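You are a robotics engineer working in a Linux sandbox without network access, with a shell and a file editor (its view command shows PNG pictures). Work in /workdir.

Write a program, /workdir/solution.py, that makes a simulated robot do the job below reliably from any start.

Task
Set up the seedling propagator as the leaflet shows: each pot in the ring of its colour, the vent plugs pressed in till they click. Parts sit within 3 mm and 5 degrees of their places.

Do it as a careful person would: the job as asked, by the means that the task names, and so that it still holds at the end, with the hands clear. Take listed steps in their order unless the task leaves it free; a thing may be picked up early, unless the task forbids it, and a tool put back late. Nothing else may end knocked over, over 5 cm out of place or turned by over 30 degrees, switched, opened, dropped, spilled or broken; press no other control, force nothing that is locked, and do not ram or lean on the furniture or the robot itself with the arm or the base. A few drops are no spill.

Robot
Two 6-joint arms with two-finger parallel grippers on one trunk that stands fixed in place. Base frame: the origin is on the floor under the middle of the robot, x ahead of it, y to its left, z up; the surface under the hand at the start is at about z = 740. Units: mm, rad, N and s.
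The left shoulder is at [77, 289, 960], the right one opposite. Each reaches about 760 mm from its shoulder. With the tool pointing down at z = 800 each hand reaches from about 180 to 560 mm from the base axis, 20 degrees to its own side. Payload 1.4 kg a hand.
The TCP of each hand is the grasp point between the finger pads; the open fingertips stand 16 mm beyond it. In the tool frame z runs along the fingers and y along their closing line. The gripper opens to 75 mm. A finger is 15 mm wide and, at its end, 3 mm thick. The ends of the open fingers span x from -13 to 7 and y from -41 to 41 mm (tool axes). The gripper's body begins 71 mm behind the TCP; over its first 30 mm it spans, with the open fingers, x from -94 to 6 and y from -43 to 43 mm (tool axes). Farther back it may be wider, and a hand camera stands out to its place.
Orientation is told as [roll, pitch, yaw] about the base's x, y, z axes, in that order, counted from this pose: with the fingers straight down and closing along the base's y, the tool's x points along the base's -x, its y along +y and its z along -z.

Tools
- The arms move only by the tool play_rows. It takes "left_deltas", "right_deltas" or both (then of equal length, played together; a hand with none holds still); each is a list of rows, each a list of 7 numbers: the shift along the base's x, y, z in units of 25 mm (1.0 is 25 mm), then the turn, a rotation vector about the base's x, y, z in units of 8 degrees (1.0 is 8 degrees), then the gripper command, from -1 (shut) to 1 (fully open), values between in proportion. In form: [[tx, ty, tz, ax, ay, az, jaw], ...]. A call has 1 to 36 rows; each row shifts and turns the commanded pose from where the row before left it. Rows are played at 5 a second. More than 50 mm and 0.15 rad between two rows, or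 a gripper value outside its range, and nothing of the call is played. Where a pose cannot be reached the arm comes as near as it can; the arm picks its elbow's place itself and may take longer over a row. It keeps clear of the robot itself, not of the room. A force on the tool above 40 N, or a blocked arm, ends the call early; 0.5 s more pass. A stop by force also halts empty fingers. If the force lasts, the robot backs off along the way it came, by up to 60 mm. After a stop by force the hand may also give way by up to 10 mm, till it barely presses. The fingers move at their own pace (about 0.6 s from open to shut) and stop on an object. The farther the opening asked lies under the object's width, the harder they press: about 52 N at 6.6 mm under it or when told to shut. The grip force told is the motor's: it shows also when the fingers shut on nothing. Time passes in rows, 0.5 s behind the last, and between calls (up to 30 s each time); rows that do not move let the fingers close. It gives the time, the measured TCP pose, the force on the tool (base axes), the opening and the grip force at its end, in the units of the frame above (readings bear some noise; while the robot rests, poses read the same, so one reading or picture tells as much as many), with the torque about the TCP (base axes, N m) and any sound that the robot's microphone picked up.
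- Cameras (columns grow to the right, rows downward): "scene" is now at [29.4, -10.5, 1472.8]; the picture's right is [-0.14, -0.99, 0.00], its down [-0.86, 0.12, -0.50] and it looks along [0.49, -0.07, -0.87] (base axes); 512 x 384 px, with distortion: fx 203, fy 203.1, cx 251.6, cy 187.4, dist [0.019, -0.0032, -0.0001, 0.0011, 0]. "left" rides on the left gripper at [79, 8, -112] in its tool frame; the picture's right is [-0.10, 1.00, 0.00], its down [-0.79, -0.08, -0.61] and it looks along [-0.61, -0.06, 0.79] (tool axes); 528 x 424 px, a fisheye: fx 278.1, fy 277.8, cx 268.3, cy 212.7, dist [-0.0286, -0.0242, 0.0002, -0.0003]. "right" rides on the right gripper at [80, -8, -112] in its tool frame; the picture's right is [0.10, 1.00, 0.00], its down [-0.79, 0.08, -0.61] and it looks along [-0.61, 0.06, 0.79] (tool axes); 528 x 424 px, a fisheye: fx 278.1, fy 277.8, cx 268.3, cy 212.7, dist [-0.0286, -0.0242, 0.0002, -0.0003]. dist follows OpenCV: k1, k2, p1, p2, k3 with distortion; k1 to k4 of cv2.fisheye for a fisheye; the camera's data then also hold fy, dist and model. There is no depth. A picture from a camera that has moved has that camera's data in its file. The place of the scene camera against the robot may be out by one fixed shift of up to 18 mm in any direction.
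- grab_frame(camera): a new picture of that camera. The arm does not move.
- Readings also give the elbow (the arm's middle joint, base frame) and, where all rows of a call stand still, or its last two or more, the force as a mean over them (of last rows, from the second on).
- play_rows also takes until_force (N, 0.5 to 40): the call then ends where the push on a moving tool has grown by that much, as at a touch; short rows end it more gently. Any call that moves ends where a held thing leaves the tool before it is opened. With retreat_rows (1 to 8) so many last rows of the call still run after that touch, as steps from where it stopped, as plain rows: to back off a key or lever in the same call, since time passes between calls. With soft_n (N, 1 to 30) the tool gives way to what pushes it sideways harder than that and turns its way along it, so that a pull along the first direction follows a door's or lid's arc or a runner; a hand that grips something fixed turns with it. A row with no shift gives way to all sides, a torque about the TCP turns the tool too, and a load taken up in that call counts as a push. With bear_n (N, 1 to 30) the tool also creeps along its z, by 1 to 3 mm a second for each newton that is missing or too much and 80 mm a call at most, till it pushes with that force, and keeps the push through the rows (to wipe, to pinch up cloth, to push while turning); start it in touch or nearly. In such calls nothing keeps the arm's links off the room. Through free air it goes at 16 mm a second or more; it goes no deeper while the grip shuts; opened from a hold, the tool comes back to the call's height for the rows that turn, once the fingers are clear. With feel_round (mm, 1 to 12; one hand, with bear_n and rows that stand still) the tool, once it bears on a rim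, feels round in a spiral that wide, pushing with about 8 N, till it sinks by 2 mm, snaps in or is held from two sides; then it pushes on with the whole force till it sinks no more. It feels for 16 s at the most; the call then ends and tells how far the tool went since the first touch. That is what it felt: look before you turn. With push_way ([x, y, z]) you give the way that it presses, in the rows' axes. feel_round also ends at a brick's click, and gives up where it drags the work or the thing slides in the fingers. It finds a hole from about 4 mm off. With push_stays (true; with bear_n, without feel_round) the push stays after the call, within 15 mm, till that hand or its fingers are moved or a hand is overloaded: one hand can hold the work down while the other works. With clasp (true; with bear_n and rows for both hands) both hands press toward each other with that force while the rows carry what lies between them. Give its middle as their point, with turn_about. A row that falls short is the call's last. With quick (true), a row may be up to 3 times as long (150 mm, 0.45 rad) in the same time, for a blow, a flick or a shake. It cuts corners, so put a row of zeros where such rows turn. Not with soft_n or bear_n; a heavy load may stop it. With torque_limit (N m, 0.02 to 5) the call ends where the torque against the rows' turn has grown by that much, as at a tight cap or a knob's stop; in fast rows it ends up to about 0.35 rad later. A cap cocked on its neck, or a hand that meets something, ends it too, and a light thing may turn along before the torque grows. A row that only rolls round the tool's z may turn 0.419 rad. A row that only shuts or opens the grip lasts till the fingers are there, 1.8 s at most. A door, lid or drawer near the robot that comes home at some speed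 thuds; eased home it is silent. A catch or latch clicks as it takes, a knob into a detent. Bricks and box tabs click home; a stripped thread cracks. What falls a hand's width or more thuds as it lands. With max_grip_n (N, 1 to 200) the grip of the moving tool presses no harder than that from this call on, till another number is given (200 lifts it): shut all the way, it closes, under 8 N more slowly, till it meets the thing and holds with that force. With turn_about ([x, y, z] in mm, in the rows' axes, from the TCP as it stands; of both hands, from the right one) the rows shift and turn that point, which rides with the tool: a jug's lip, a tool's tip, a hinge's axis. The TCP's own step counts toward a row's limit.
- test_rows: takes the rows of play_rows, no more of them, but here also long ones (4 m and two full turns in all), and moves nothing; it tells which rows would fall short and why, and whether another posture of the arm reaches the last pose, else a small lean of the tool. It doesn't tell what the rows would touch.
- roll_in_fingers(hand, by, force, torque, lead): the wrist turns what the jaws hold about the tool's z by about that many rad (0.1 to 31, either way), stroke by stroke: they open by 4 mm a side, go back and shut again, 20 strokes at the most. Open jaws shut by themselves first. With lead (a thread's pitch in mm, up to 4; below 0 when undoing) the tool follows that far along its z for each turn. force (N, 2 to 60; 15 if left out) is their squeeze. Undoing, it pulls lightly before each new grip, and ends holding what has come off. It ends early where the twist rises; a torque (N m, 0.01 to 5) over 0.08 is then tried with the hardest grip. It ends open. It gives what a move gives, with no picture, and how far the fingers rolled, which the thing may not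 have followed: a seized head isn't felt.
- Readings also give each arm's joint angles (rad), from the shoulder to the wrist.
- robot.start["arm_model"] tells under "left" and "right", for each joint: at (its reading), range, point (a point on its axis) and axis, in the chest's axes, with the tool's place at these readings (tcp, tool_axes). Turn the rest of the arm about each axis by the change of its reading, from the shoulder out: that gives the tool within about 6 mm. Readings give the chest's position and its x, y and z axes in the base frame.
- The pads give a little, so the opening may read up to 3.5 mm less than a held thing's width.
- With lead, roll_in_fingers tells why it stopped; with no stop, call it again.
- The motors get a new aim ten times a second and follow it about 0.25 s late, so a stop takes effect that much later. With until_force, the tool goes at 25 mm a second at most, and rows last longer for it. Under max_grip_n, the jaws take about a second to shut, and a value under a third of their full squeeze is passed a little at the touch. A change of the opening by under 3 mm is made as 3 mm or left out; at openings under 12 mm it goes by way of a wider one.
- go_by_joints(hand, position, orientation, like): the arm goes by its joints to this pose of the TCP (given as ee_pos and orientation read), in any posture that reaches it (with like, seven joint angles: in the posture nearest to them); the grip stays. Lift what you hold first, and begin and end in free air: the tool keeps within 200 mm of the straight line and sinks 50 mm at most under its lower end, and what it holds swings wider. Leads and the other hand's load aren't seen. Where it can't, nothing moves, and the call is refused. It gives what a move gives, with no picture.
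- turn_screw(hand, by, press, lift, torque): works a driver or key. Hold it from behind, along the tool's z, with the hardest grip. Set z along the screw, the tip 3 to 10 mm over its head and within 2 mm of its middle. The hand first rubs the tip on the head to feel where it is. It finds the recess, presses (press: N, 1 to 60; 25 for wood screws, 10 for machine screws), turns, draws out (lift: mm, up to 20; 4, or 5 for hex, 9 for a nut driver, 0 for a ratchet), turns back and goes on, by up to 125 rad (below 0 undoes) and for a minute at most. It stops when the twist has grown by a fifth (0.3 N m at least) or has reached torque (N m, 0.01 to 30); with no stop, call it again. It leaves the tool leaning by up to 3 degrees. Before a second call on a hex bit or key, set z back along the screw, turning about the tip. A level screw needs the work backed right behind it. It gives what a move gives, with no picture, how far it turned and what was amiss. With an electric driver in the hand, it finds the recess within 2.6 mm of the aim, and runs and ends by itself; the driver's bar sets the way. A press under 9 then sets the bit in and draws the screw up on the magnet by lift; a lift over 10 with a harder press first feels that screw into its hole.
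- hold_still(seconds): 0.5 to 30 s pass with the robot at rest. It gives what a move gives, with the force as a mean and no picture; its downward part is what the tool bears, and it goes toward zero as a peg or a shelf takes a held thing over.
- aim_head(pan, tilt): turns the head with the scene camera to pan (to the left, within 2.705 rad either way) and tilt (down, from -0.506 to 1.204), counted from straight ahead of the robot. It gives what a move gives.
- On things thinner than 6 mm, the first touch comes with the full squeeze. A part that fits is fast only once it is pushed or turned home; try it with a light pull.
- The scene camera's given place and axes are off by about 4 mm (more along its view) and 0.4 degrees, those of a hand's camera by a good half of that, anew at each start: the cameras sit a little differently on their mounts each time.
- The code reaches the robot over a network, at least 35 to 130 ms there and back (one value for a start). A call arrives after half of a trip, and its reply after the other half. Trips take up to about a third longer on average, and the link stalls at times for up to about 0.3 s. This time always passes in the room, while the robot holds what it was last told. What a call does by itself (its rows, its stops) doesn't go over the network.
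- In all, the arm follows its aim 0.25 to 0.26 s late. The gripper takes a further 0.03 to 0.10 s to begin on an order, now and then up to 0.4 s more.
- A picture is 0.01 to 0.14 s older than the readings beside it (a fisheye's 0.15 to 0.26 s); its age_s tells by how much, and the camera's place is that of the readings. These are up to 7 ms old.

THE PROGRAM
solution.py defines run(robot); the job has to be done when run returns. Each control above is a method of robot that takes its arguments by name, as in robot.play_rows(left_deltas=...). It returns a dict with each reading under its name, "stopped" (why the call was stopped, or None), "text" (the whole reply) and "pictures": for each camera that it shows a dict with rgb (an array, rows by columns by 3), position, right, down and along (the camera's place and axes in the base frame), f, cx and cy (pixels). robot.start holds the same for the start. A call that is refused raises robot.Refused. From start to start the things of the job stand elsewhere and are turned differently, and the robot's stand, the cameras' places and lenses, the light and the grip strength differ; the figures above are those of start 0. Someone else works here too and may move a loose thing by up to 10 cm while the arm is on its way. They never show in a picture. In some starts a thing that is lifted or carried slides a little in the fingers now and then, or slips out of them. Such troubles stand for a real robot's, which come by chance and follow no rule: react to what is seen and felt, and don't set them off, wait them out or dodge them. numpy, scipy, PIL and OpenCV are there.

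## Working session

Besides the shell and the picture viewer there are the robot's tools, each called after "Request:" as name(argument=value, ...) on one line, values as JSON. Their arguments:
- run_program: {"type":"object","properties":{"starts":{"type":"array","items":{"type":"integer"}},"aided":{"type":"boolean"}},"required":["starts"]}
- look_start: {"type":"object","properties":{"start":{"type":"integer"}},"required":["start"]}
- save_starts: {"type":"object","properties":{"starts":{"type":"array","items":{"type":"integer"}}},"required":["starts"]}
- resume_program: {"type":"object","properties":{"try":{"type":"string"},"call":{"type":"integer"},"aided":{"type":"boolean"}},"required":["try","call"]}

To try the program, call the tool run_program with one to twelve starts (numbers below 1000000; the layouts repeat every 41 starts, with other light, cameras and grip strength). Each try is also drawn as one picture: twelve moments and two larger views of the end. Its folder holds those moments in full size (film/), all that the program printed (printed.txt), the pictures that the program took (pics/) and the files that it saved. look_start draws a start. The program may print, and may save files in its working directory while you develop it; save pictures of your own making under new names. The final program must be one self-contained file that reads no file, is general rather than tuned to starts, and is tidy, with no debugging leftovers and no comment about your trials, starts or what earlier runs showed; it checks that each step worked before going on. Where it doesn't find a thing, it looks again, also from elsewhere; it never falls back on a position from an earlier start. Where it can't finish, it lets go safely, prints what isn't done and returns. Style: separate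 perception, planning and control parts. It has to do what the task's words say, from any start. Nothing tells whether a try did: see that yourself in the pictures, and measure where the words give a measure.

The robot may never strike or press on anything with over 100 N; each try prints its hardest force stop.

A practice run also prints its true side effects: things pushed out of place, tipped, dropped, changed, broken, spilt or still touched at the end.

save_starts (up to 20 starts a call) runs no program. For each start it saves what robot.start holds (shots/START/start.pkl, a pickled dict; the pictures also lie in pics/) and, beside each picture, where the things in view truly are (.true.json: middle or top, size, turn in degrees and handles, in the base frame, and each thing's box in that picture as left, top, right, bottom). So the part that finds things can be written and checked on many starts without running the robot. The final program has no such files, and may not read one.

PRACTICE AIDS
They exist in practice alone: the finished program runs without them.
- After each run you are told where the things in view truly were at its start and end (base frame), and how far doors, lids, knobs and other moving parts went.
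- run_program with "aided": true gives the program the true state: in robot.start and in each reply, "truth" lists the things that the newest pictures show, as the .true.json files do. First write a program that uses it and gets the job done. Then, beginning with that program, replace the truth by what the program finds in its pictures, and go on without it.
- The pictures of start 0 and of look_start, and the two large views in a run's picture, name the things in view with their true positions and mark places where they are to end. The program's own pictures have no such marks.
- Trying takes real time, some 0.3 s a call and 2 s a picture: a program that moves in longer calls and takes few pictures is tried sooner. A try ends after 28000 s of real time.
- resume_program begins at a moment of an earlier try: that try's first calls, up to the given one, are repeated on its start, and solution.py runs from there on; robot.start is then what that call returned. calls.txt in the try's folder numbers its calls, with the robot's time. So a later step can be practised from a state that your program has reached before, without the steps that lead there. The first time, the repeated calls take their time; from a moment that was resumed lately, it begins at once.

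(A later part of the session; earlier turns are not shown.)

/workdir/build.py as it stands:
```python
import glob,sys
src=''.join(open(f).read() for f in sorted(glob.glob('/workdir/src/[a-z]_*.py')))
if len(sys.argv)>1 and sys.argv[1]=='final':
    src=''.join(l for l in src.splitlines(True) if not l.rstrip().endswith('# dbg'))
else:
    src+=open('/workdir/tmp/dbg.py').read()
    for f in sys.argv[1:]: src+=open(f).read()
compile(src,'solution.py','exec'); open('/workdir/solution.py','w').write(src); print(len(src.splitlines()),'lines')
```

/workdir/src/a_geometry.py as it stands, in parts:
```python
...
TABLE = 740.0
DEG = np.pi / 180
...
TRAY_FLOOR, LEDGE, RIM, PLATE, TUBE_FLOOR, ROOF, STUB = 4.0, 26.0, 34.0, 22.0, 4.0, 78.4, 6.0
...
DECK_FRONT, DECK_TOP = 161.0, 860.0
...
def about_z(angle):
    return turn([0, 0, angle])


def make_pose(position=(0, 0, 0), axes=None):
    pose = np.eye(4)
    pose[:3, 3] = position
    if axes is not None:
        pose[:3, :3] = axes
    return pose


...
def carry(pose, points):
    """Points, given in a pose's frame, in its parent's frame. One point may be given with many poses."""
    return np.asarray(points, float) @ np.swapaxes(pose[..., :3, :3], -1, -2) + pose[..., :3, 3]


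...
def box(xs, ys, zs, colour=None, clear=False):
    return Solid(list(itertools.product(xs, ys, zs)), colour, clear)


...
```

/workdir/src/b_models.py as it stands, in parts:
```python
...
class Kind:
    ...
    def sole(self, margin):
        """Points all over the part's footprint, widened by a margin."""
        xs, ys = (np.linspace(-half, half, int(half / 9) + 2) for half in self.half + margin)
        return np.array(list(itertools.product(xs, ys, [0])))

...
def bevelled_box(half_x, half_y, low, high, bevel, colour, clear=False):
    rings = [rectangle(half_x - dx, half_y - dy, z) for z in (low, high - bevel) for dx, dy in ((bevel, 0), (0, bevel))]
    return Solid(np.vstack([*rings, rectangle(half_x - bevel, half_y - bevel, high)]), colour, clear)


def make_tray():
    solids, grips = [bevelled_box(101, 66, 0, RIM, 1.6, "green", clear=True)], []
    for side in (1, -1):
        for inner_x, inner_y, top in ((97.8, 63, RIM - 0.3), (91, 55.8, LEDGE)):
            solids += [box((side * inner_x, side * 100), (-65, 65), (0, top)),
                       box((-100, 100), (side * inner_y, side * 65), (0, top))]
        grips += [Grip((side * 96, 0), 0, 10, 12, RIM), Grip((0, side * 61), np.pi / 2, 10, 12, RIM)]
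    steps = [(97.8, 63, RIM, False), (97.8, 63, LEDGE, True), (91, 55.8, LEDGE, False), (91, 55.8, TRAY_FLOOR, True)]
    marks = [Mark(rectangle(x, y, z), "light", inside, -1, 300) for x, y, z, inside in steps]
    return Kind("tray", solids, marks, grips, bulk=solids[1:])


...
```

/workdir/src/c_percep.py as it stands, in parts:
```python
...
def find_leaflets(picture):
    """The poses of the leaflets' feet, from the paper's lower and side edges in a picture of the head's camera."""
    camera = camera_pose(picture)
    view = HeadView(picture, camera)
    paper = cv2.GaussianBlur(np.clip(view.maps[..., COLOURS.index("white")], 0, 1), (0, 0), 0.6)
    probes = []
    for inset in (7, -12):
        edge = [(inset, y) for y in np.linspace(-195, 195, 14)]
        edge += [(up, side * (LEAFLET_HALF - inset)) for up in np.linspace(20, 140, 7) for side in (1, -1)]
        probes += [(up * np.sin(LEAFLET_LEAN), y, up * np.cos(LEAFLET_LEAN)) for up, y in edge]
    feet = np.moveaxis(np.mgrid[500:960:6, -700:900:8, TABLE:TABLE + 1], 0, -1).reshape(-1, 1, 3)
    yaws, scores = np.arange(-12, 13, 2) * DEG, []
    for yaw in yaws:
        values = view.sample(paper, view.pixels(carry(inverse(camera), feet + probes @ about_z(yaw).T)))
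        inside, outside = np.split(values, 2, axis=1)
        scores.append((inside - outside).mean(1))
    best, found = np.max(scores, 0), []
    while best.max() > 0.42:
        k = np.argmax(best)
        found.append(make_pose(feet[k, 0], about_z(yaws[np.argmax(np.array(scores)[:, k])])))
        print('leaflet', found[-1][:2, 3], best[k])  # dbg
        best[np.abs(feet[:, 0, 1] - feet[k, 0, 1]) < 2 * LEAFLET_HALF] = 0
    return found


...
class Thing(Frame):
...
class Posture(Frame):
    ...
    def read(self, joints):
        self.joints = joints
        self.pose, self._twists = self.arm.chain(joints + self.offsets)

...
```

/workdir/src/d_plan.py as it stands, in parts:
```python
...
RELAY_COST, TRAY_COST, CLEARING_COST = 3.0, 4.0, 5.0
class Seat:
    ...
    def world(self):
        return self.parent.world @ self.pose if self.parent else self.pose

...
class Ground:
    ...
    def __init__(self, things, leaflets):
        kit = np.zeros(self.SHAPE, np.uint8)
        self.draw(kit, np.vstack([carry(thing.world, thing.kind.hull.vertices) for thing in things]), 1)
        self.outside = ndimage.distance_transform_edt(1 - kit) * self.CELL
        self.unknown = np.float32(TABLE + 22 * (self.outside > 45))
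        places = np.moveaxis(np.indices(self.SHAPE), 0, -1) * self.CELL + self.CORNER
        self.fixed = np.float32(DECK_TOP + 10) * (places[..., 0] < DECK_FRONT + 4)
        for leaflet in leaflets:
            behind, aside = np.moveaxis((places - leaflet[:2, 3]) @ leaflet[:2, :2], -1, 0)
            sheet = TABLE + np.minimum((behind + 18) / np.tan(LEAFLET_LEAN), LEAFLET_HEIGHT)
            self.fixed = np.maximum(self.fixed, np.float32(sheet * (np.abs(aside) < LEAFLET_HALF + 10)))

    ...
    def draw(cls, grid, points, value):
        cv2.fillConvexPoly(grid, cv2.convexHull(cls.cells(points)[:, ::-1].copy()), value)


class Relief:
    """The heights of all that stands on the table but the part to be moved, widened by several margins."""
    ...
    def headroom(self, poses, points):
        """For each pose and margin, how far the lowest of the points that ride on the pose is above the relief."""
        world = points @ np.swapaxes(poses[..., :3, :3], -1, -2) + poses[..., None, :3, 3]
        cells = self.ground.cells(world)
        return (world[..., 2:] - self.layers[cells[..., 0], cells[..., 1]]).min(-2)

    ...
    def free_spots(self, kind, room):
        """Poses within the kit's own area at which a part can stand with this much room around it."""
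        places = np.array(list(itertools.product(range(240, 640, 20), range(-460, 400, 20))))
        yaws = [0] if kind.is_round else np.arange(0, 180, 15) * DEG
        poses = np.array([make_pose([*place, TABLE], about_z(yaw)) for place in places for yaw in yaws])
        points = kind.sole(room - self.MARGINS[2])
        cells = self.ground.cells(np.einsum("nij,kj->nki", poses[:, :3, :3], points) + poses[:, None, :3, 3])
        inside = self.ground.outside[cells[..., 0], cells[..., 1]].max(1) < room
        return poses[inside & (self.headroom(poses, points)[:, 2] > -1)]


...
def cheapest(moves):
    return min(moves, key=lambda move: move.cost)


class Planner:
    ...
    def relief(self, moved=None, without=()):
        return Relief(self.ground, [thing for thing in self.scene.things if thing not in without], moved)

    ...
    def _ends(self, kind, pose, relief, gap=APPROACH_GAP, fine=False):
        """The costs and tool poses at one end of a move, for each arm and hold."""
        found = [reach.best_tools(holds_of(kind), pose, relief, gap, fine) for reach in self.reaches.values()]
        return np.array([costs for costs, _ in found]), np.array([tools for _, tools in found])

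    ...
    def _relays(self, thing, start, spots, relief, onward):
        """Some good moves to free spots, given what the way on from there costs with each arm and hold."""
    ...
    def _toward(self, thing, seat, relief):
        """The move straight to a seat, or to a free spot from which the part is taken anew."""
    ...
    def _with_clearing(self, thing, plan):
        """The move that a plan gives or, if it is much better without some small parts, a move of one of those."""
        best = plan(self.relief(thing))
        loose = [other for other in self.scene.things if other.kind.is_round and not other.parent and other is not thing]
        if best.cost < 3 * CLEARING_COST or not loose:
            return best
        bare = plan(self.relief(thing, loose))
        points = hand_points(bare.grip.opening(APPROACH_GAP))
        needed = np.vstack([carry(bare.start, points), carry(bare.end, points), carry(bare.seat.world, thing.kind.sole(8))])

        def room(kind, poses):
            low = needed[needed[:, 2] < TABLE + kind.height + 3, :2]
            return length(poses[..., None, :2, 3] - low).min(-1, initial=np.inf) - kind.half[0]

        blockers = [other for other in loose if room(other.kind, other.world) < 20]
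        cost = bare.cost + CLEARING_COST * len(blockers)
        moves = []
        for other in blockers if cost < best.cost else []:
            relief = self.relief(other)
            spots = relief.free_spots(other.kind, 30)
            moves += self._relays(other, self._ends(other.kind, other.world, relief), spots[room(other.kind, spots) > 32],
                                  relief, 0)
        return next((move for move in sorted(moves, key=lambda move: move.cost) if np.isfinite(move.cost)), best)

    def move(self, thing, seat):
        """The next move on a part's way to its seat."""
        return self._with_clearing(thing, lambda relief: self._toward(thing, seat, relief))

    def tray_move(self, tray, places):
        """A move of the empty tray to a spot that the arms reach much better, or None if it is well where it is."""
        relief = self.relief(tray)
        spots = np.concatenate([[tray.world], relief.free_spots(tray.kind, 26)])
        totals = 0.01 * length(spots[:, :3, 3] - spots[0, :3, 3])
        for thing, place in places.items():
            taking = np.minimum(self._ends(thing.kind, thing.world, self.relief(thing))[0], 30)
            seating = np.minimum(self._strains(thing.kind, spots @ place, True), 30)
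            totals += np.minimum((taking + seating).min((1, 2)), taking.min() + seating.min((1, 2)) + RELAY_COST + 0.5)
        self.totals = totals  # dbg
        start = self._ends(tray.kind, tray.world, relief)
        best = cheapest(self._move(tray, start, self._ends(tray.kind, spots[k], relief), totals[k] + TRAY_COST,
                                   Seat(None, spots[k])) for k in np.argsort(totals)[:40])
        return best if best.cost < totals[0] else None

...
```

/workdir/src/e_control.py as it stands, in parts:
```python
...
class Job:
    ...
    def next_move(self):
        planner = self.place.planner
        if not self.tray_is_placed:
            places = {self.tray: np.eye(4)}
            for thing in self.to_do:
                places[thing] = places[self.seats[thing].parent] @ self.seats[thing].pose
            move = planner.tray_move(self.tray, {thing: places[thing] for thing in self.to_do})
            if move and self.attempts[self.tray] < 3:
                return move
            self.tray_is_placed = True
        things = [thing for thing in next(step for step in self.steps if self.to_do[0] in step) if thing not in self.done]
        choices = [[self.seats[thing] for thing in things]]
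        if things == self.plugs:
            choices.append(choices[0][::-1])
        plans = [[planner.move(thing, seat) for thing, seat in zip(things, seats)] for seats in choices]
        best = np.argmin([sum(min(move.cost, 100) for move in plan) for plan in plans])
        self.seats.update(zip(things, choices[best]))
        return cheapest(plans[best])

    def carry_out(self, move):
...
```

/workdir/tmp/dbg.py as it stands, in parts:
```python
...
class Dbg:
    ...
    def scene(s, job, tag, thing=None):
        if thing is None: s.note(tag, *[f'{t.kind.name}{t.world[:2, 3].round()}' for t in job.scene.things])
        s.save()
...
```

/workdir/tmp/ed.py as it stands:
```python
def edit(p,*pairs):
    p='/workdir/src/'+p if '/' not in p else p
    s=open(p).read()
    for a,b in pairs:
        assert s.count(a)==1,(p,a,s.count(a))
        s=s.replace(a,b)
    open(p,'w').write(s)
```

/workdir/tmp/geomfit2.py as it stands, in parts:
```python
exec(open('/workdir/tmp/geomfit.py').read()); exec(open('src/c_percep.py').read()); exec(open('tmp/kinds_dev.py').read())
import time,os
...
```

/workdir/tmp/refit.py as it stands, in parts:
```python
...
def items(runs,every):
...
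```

View /workdir/tmp/m.png

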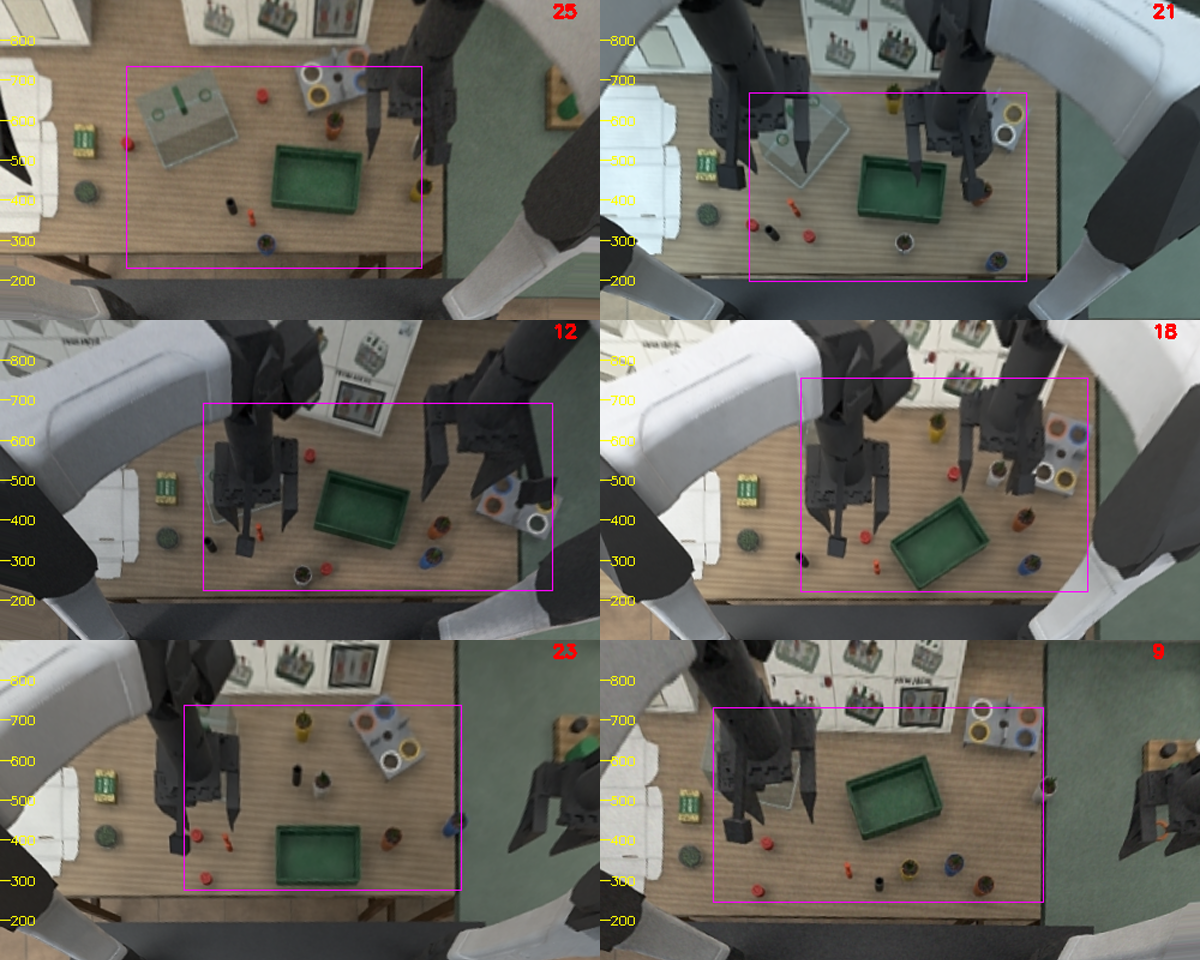

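```bash
cd /workdir && python - <<'EOF'
exec(open('tmp/ed.py').read())
edit('d_plan.py',('''        kit = np.zeros(self.SHAPE, np.uint8)
        self.draw(kit, np.vstack([carry(thing.world, thing.kind.hull.vertices) for thing in things]), 1)
        self.outside = ndimage.distance_transform_edt(1 - kit) * self.CELL
        self.unknown = np.float32(TABLE + 22 * (self.outside > 45))
''','''        middles, outside = np.array([thing.world[:3, 3] for thing in things]), np.ones(self.SHAPE, np.uint8)
        self.near = max(middles[:, 0].min() + 10, DECK_FRONT + 80)
        corners = list(itertools.product(*np.c_[middles.min(0), middles.max(0)]))
        self.draw(outside, np.vstack([corners, *(carry(thing.world, thing.kind.vertices) for thing in things)]), 0)
        self.unknown = np.float32(TABLE + 22 * (ndimage.distance_transform_edt(outside) * self.CELL > 26))
'''),('''        places = np.array(list(itertools.product(range(240, 640, 20), range(-460, 400, 20))))
        yaws = [0] if kind.is_round else np.arange(0, 180, 15) * DEG
        poses = np.array([make_pose([*place, TABLE], about_z(yaw)) for place in places for yaw in yaws])
        points = kind.sole(room - self.MARGINS[2])
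        cells = self.ground.cells(np.einsum("nij,kj->nki", poses[:, :3, :3], points) + poses[:, None, :3, 3])
        inside = self.ground.outside[cells[..., 0], cells[..., 1]].max(1) < room
        return poses[inside & (self.headroom(poses, points)[:, 2] > -1)]
''','''        places = itertools.product(np.arange(self.ground.near, 680, 18), range(-520, 400, 18), [TABLE])
        turns = [about_z(yaw * DEG) for yaw in ([0] if kind.is_round else range(0, 180, 15))]
        poses = np.array([make_pose(place, axes) for place in places for axes in turns])
        poses = poses[self.headroom(poses, kind.sole(0)[::5])[:, 2] > -1]
        return poses[self.headroom(poses, kind.sole(room - self.MARGINS[2]))[:, 2] > -1]
'''),
('''            relief = self.relief(other)
            spots = relief.free_spots(other.kind, 30)
            moves += self._relays(other, self._ends(other.kind, other.world, relief), spots[room(other.kind, spots) > 32],
                                  relief, 0)
''','''            relief = self.relief(other)
            spots = relief.free_spots(other.kind, 20)
            moves += self._relays(other, self._ends(other.kind, other.world, relief), spots[room(other.kind, spots) > 32],
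                                  relief, 0)
'''),
('''    def tray_move(self, tray, places):
''','''    def first_of(self, seats):
        """The next move for several parts whose order is free: that of the part which would lose most by waiting."""
        moves = [self.move(thing, seat) for thing, seat in seats.items()]
        others = [thing for thing in self.scene.things if thing not in seats]

        def loss(thing, move):
            placed = [Thing(other.kind, pose=seat.world) for other, seat in seats.items() if other is not thing]
            last = self._toward(thing, seats[thing], Relief(self.ground, others + placed, thing))
            return min(last.cost, 50) - move.cost - (CLEARING_COST if move.thing is not thing else 0)

        return moves[np.argmax([loss(*pair) for pair in zip(seats, moves)])] if len(moves) > 1 else moves[0]

    def pair_off(self, things, seats):
        """The order of two like seats in which they suit two like parts best."""
        return min((seats, seats[::-1]),
                   key=lambda order: sum(min(self.move(*pair).cost, 50) for pair in zip(things, order)))

    def tray_move(self, tray, places):
'''))
edit('b_models.py',('''    solids, grips = [bevelled_box(101, 66, 0, RIM, 1.6, "green", clear=True)], []
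''','''    solids = [bevelled_box(101, 66, 0, RIM, 1.6, "green", clear=True), box((-100, 100), (-65, 65), (0, TRAY_FLOOR - 1))]
    grips = []
'''))
edit('c_percep.py',('np.arange(-12, 13, 2) * DEG','np.arange(-20, 21, 2) * DEG'))
edit('e_control.py',('''        choices = [[self.seats[thing] for thing in things]]
        if things == self.plugs:
            choices.append(choices[0][::-1])
        plans = [[planner.move(thing, seat) for thing, seat in zip(things, seats)] for seats in choices]
        best = np.argmin([sum(min(move.cost, 100) for move in plan) for plan in plans])
        self.seats.update(zip(things, choices[best]))
        return cheapest(plans[best])
''','''        if things == self.plugs:
            self.seats.update(zip(things, planner.pair_off(things, [self.seats[thing] for thing in things])))
        return planner.first_of({thing: self.seats[thing] for thing in things})
'''))
EOF
export OMP_NUM_THREADS=1 OPENBLAS_NUM_THREADS=1; (python tmp/fake.py $(seq 0 14) > tmp/o1.txt 2>&1 & python tmp/fake.py $(seq 15 29) > tmp/o2.txt 2>&1; wait); cat tmp/o1.txt tmp/o2.txt | sed 's/sim.*cpu//; s/ [a-z]*:[lr][0-9]*\/[0-9-]*(0\.[0-9])//g'
```

```text
0  15 tr:r10/15(8.2)> do:l47/35(2.7)
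1  9 ye:r42/35(2.7) or:r42/35(2.9) do:l47/40(9.0)> do:r47/35(3.1)
2  11 do:r13/35(2.8)
3  10 or:l42/25(1.8)
4  9 tu:l22/35(3.9)
5  23 tr:r10/20(28.5)> bl:r42/10(3.2)> ye:r42/10(3.5)> ra:r26/45(6.8)> wh:r42/30(1.8) pl:l28/20(3.4)> do:l13/55(10.8)> do:r13/30(1.5) pl:r28/30(1.5) pl:l28/20(4.1)>
6  22 ra:r26/25(4.1) do:l13/25(5.5)> do:r13/30(1.8)
7  15 or:r42/25(1.0) bl:r42/25(1.0) pl:r28/30(1.5)
8  16 tr:r10/10(14.5)> do:l13/45(16.5)> do:r13/50(9.0)> pl:r28/25(1.0) pl:r28/35(2.7)
9  25 pl:l28/30(2.0)
10  12 bl:r42/-5(2.0) pl:r28/35(3.7)
11  13 tu:l22/5(1.1) pl:r28/-10(1.6) pl:l28/-10(1.3)
12  23 ye:r42/40(4.6) do:r13/25(1.3)
13  25 ra:r7/35(2.8) tu:r22/25(1.0) wh:r42/50(7.9)> do:l47/35(11.0)> do:l13/40(6.6) pl:r28/30(1.5) pl:l28/40(4.3)
14  18 tr:r10/15(16.2)> ra:r7/40(4.3) do:l47/20(4.0)> pl:r28/30(1.5)
15  14 tr:l10/25(18.3)> ra:r26/35(11.2)> ra:r7/40(6.8) or:r42/35(5.0)> bl:r42/10(4.0)> do:l13/25(1.1) pl:l28/35(3.7)
16  8 do:l13/40(5.0)
17  11 ra:r7/35(2.7) tu:l22/35(3.1) fl:l12/35(2.7) wh:l42/45(6.9) or:r42/35(2.7) ye:r42/10(3.9)> do:l13/40(4.8) pl:l28/35(2.7) pl:r28/35(2.6)
18  9 do:l47/40(4.3)
19  9 pl:l28/30(1.5)
20  10 do:l13/10(3.8)>
21  18 bl:r42/-10(1.2) ye:r42/35(2.6)
22  22 ra:r7/35(3.7) ye:r42/35(2.7) do:l47/25(4.0)> pl:l28/25(1.0) pl:r28/50(8.2)>
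23  17 ra:r7/-10(2.7) ye:r42/35(4.9)
24  19
25  16 pl:l28/35(2.7)
26  20 wh:r42/10(3.1)> ra:r16/45(19.8)> tu:r22/25(1.0) ye:r42/40(4.3) do:l13/45(8.1)> do:r13/30(1.7)
27  15 ra:r26/25(3.7)> or:r42/35(3.0) do:l47/30(1.8)
28  20 tu:r22/-45(4.2) fl:r12/-50(3.1) bl:r42/-15(2.5) do:r13/30(1.7)
29  15 or:r42/-25(3.8) do:r47/35(2.7)
```

```bash
cd /workdir && python build.py
```

```text
2008 lines
```

Request:
run_program(starts=[3,11,17,26], aided=true)

```text
start 3: the program ran to its end; ended at 853 s after 587 calls; force stops 0; side effects: none; picture: runs/016_start3/film.png
truly, at the start (base frame, mm): green water tray middle [369.0, 18.0, 757.0], turned 99.0 degrees; grey pot rack middle [487.0, -209.0, 762.0], turned 9.0 degrees; clear dome middle [481.0, 266.0, 790.0], turned -12.0 degrees; orange seedling pot middle [218.0, -24.0, 774.0], turned -53.0 degrees; white seedling pot middle [539.0, 108.0, 773.0], turned 93.0 degrees; blue seedling pot middle [349.0, -322.0, 774.0], turned -42.0 degrees; yellow seedling pot middle [508.0, -322.0, 773.0], turned 95.0 degrees; black gauge tube middle [303.0, 191.0, 762.0], turned 166.0 degrees; orange float middle [224.0, 143.0, 773.0], turned 108.0 degrees; red vent plug middle [314.0, 271.0, 750.0], turned 133.0 degrees; red vent plug middle [267.0, 379.0, 750.0], turned -50.0 degrees; sealed seedling dish middle [295.0, 470.0, 748.0], turned 90.0 degrees; moss brick middle [415.0, 470.0, 748.0], turned -2.0 degrees
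truly, at the end (base frame, mm): green water tray middle [384.0, 36.0, 757.0], turned 98.0 degrees; grey pot rack middle [383.0, 35.0, 766.0], turned -82.0 degrees; clear dome middle [384.0, 36.0, 816.0], turned -82.0 degrees; orange seedling pot middle [349.0, 86.0, 778.0], turned -151.0 degrees; white seedling pot middle [364.0, -24.0, 777.0], turned 56.0 degrees; blue seedling pot middle [402.0, 96.0, 778.0], turned 12.0 degrees; yellow seedling pot middle [417.0, -16.0, 777.0], turned 138.0 degrees; black gauge tube middle [384.0, 37.0, 766.0], turned -172.0 degrees; orange float middle [384.0, 36.0, 781.0], turned 104.0 degrees; red vent plug middle [376.0, 91.0, 848.0], turned 126.0 degrees; red vent plug middle [392.0, -18.0, 848.0], turned -162.0 degrees; sealed seedling dish middle [295.0, 470.0, 748.0], turned 90.0 degrees; white seedling box right front ear middle [267.0, 563.0, 741.0], turned to -0.0 degrees (shut 90.0, open 0.0); moss brick middle [415.0, 470.0, 748.0], turned -2.0 degrees; white seedling box right side middle [356.0, 563.0, 741.0], turned to 0.0 degrees (shut 90.0, open 0.0); white seedling box inner wall middle [222.0, 670.0, 741.0], turned to 0.0 degrees (shut 90.0, open 0.0)
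truly, parts that move: white seedling box right front ear turns from 90 (shut) to 0 (open) degrees: -0 at the start, -0 to -0 on the way, -0 at the end; white seedling box right side turns from 90 (shut) to 0 (open) degrees: 0 at the start, 0 to 0 on the way, 0 at the end; white seedling box inner wall turns from 90 (shut) to 0 (open) degrees: 0 at the start, 0 to 0 on the way, 0 at the end; white seedling box right back ear turns from 90 (shut) to 0 (open) degrees: 0 at the start, 0 to 0 on the way, 0 at the end; white seedling box right lid wing turns from 90 (shut) to 0 (open) degrees: 0 at the start, 0 to 0 on the way, 0 at the end
leaflet [638.  36.] 0.9388463
leaflet [650. 668.] 0.74895966
The propagator is set up.

start 11: the program ran to its end; ended at 718 s after 480 calls; force stops 0; side effects: none; picture: runs/016_start11/film.png
truly, at the start (base frame, mm): green water tray middle [356.0, -50.0, 757.0], turned -98.0 degrees; grey pot rack middle [519.0, -300.0, 762.0], turned 79.0 degrees; clear dome middle [412.0, 202.0, 790.0], turned -152.0 degrees; orange seedling pot middle [496.0, -10.0, 774.0], turned -53.0 degrees; white seedling pot middle [322.0, -306.0, 773.0], turned 144.0 degrees; blue seedling pot middle [236.0, -248.0, 774.0], turned -68.0 degrees; yellow seedling pot middle [229.0, -155.0, 773.0], turned 35.0 degrees; black gauge tube middle [230.0, 226.0, 762.0], turned -10.0 degrees; orange float middle [272.0, 114.0, 773.0], turned 87.0 degrees; red vent plug middle [219.0, 73.0, 750.0], turned 63.0 degrees; red vent plug middle [228.0, 298.0, 750.0], turned -137.0 degrees; sealed seedling dish middle [295.0, 420.0, 748.0], turned 90.0 degrees; moss brick middle [415.0, 420.0, 748.0], turned -2.0 degrees; propagator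 leaflet middle [723.0, -49.0, 873.0], turned -86.0 degrees
truly, at the end (base frame, mm): green water tray middle [357.0, -50.0, 757.0], turned -98.0 degrees; grey pot rack middle [356.0, -49.0, 766.0], turned 82.0 degrees; clear dome middle [356.0, -51.0, 816.0], turned -98.0 degrees; orange seedling pot middle [373.0, -109.0, 778.0], turned -62.0 degrees; white seedling pot middle [390.0, 4.0, 777.0], turned -180.0 degrees; blue seedling pot middle [320.0, -99.0, 778.0], turned -136.0 degrees; yellow seedling pot middle [338.0, 12.0, 777.0], turned 132.0 degrees; black gauge tube middle [356.0, -48.0, 766.0], turned 57.0 degrees; orange float middle [355.0, -48.0, 781.0], turned 64.0 degrees; red vent plug middle [348.0, -105.0, 848.0], turned -35.0 degrees; red vent plug middle [364.0, 4.0, 848.0], turned -85.0 degrees; sealed seedling dish middle [295.0, 420.0, 748.0], turned 90.0 degrees; white seedling box right front ear middle [267.0, 513.0, 741.0], turned to -0.0 degrees (shut 90.0, open 0.0); white seedling box right side middle [356.0, 513.0, 741.0], turned to 0.0 degrees (shut 90.0, open 0.0); moss brick middle [415.0, 420.0, 748.0], turned -2.0 degrees; white seedling box inner wall middle [221.0, 620.0, 741.0], turned to 0.0 degrees (shut 90.0, open 0.0)
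truly, parts that move: white seedling box right front ear turns from 90 (shut) to 0 (open) degrees: -0 at the start, -0 to -0 on the way, -0 at the end; white seedling box right side turns from 90 (shut) to 0 (open) degrees: 0 at the start, 0 to 0 on the way, 0 at the end; white seedling box inner wall turns from 90 (shut) to 0 (open) degrees: 0 at the start, 0 to 0 on the way, 0 at the end; white seedling box right back ear turns from 90 (shut) to 0 (open) degrees: 0 at the start, 0 to 0 on the way, 0 at the end; white seedling box right lid wing turns from 90 (shut) to 0 (open) degrees: 0 at the start, 0 to 0 on the way, 0 at the end
leaflet [626. -60.] 0.94086665
leaflet [644. 620.] 0.71467006
The propagator is set up.

start 17: the program ran to its end; ended at 529 s after 346 calls; force stops 0; side effects: none; picture: runs/016_start17/film.png
truly, at the start (base frame, mm): green water tray middle [601.0, 8.0, 757.0], turned -94.0 degrees; grey pot rack middle [489.0, -468.0, 762.0], turned 114.0 degrees; clear dome middle [447.0, 164.0, 790.0], turned 87.0 degrees; orange seedling pot middle [326.0, -286.0, 774.0], turned 172.0 degrees; white seedling pot middle [506.0, -177.0, 773.0], turned -54.0 degrees; blue seedling pot middle [347.0, -441.0, 774.0], turned -26.0 degrees; yellow seedling pot middle [395.0, -293.0, 773.0], turned -94.0 degrees; black gauge tube middle [474.0, -94.0, 762.0], turned -84.0 degrees; orange float middle [434.0, -78.0, 773.0], turned 125.0 degrees; red vent plug middle [349.0, 72.0, 750.0], turned -8.0 degrees; red vent plug middle [296.0, 150.0, 750.0], turned 133.0 degrees; sealed seedling dish middle [345.0, 320.0, 748.0], turned 90.0 degrees; moss brick middle [465.0, 320.0, 748.0], turned -2.0 degrees; white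 seedling box right front ear middle [317.0, 413.0, 741.0], turned to -0.0 degrees (shut 90.0, open 0.0); white seedling box right side middle [406.0, 413.0, 741.0], turned to 0.0 degrees (shut 90.0, open 0.0); white seedling box right back ear middle [493.0, 413.0, 741.0], turned to 0.0 degrees (shut 90.0, open 0.0)
truly, at the end (base frame, mm): green water tray middle [552.0, -12.0, 757.0], turned -100.0 degrees; grey pot rack middle [554.0, -11.0, 766.0], turned 79.0 degrees; clear dome middle [437.0, 165.0, 790.0], turned 79.0 degrees; orange seedling pot middle [326.0, -286.0, 774.0], turned 172.0 degrees; white seedling pot middle [506.0, -177.0, 773.0], turned -54.0 degrees; blue seedling pot middle [347.0, -441.0, 774.0], turned -26.0 degrees; yellow seedling pot middle [395.0, -293.0, 773.0], turned -94.0 degrees; black gauge tube middle [554.0, -12.0, 766.0], turned -64.0 degrees; orange float middle [531.0, 42.0, 764.0], turned -20.0 degrees; red vent plug middle [349.0, 72.0, 750.0], turned -8.0 degrees; red vent plug middle [296.0, 150.0, 750.0], turned 133.0 degrees; white seedling box right front ear middle [317.0, 413.0, 741.0], turned to -0.0 degrees (shut 90.0, open 0.0); white seedling box inner wall middle [272.0, 520.0, 741.0], turned to 0.0 degrees (shut 90.0, open 0.0); white seedling box wall top middle [295.0, 520.0, 741.0], turned to -0.0 degrees (shut 90.0, open 0.0); white seedling box front wall middle [319.0, 520.0, 741.0], turned to -0.0 degrees (shut 90.0, open 0.0); sealed seedling dish middle [345.0, 320.0, 748.0], turned 90.0 degrees
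truly, parts that move: white seedling box right front ear turns from 90 (shut) to 0 (open) degrees: -0 at the start, -0 to -0 on the way, -0 at the end; white seedling box right side turns from 90 (shut) to 0 (open) degrees: 0 at the start, 0 to 0 on the way, 0 at the end; white seedling box right back ear turns from 90 (shut) to 0 (open) degrees: 0 at the start, 0 to 0 on the way, 0 at the end; white seedling box inner wall turns from 90 (shut) to 0 (open) degrees: 0 at the start, 0 to 0 on the way, 0 at the end; white seedling box wall top turns from 90 (shut) to 0 (open) degrees: -0 at the start, -0 to -0 on the way, -0 at the end; white seedling box front wall turns from 90 (shut) to 0 (open) degrees: -0 at the start, -0 to -0 on the way, -0 at the end; white seedling box right lid wing turns from 90 (shut) to 0 (open) degrees: 0 at the start, 0 to 0 on the way, 0 at the end; white seedling box left front ear turns from 90 (shut) to 0 (open) degrees: -0 at the start, -0 to -0 on the way, -0 at the end
leaflet [710. -84.] 0.86661565
leaflet [716. 532.] 0.6817933
Trying again: the left arm was stopped (stopped in row 5 (left hand): the arm was blocked (hand on something outside); the commanded pose is now the measured one).
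Stopped: not found: float. Not in place: float, yellow pot, white pot, blue pot, orange pot, dome, plug, plug.

start 26: the program did not end by itself; ended at 42 s after 24 calls; force stops 0; side effects: none; picture: runs/016_start26/film.png
truly, at the start (base frame, mm): green water tray middle [566.0, -204.0, 757.0], turned -77.0 degrees; grey pot rack middle [744.0, -514.0, 762.0], turned 34.0 degrees; clear dome middle [656.0, 73.0, 790.0], turned 91.0 degrees; orange seedling pot middle [509.0, -475.0, 774.0], turned -8.0 degrees; white seedling pot middle [555.0, -397.0, 773.0], turned 20.0 degrees; blue seedling pot middle [427.0, -378.0, 774.0], turned 126.0 degrees; yellow seedling pot middle [699.0, -297.0, 773.0], turned -10.0 degrees; black gauge tube middle [448.0, 129.0, 762.0], turned 169.0 degrees; orange float middle [455.0, -62.0, 773.0], turned 104.0 degrees; red vent plug middle [401.0, -168.0, 750.0], turned -45.0 degrees; red vent plug middle [402.0, 74.0, 750.0], turned -113.0 degrees; white seedling box inner wall middle [371.0, 470.0, 741.0], turned to 0.0 degrees (shut 90.0, open 0.0); white seedling box wall top middle [395.0, 470.0, 741.0], turned to -0.0 degrees (shut 90.0, open 0.0); white seedling box right front ear middle [417.0, 363.0, 741.0], turned to -0.0 degrees (shut 90.0, open 0.0); white seedling box front wall middle [419.0, 470.0, 741.0], turned to -0.0 degrees (shut 90.0, open 0.0); sealed seedling dish middle [445.0, 270.0, 748.0], turned 90.0 degrees
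truly, at the end (base frame, mm): green water tray middle [566.0, -204.0, 757.0], turned -77.0 degrees; grey pot rack middle [744.0, -514.0, 762.0], turned 34.0 degrees; clear dome middle [656.0, 73.0, 790.0], turned 91.0 degrees; orange seedling pot middle [509.0, -475.0, 774.0], turned -8.0 degrees; white seedling pot middle [555.0, -397.0, 773.0], turned 20.0 degrees; blue seedling pot middle [427.0, -378.0, 774.0], turned 126.0 degrees; yellow seedling pot middle [699.0, -297.0, 773.0], turned -10.0 degrees; black gauge tube middle [448.0, 129.0, 762.0], turned 169.0 degrees; orange float middle [455.0, -62.0, 773.0], turned 104.0 degrees; red vent plug middle [401.0, -168.0, 750.0], turned -45.0 degrees; red vent plug middle [402.0, 74.0, 750.0], turned -113.0 degrees; white seedling box inner wall middle [371.0, 470.0, 741.0], turned to 0.0 degrees (shut 90.0, open 0.0); white seedling box wall top middle [395.0, 470.0, 741.0], turned to -0.0 degrees (shut 90.0, open 0.0); white seedling box front wall middle [419.0, 470.0, 741.0], turned to -0.0 degrees (shut 90.0, open 0.0); white seedling box right front ear middle [417.0, 363.0, 741.0], turned to -0.0 degrees (shut 90.0, open 0.0); white seedling box left front ear middle [417.0, 577.0, 741.0], turned to -0.0 degrees (shut 90.0, open 0.0)
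truly, parts that move: white seedling box inner wall turns from 90 (shut) to 0 (open) degrees: 0 at the start, 0 to 0 on the way, 0 at the end; white seedling box wall top turns from 90 (shut) to 0 (open) degrees: -0 at the start, -0 to -0 on the way, -0 at the end; white seedling box right front ear turns from 90 (shut) to 0 (open) degrees: -0 at the start, -0 to -0 on the way, -0 at the end; white seedling box front wall turns from 90 (shut) to 0 (open) degrees: -0 at the start, -0 to -0 on the way, -0 at the end; white seedling box left front ear turns from 90 (shut) to 0 (open) degrees: -0 at the start, -0 to -0 on the way, -0 at the end; white seedling box right side turns from 90 (shut) to 0 (open) degrees: 0 at the start, 0 to 0 on the way, 0 at the end; white seedling box right back ear turns from 90 (shut) to 0 (open) degrees: 0 at the start, 0 to 0 on the way, 0 at the end
leaflet [806. 476.] 0.71709573
leaflet [ 788. -172.] 0.6244387
```

```bash
cd /workdir && ls && ls runs | tail -12 && wc -l src/*.py && for n in 26; do echo == $n; ls runs/016_start$n; cat runs/016_start$n/dbg.txt | tail -30; cat runs/016_start$n/printed.txt | tail; cat runs/016_start$n/calls.txt | tail -8; done
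```

```text
build.py
pics
runs
shots
solution.py
src
start0
tmp
011_start24
011_start3
012_start11
012_start24
012_start3
013_start24
014_start11
015_start24
016_start11
016_start17
016_start26
016_start3
  192 src/a_geometry.py
  236 src/b_models.py
  615 src/c_percep.py
  363 src/d_plan.py
  559 src/e_control.py
 1965 total
== 26
calls.txt
dbg.txt
film
film.png
pics
printed.txt
solution.py
leaflet [806. 476.] 0.71709573
leaflet [ 788. -172.] 0.6244387
17 31.7 s play_rows
18 31.8 s grab_frame
19 34.6 s play_rows
20 34.7 s grab_frame
21 37.9 s play_rows
22 38.0 s grab_frame
23 42.1 s play_rows
24 42.2 s grab_frame
```

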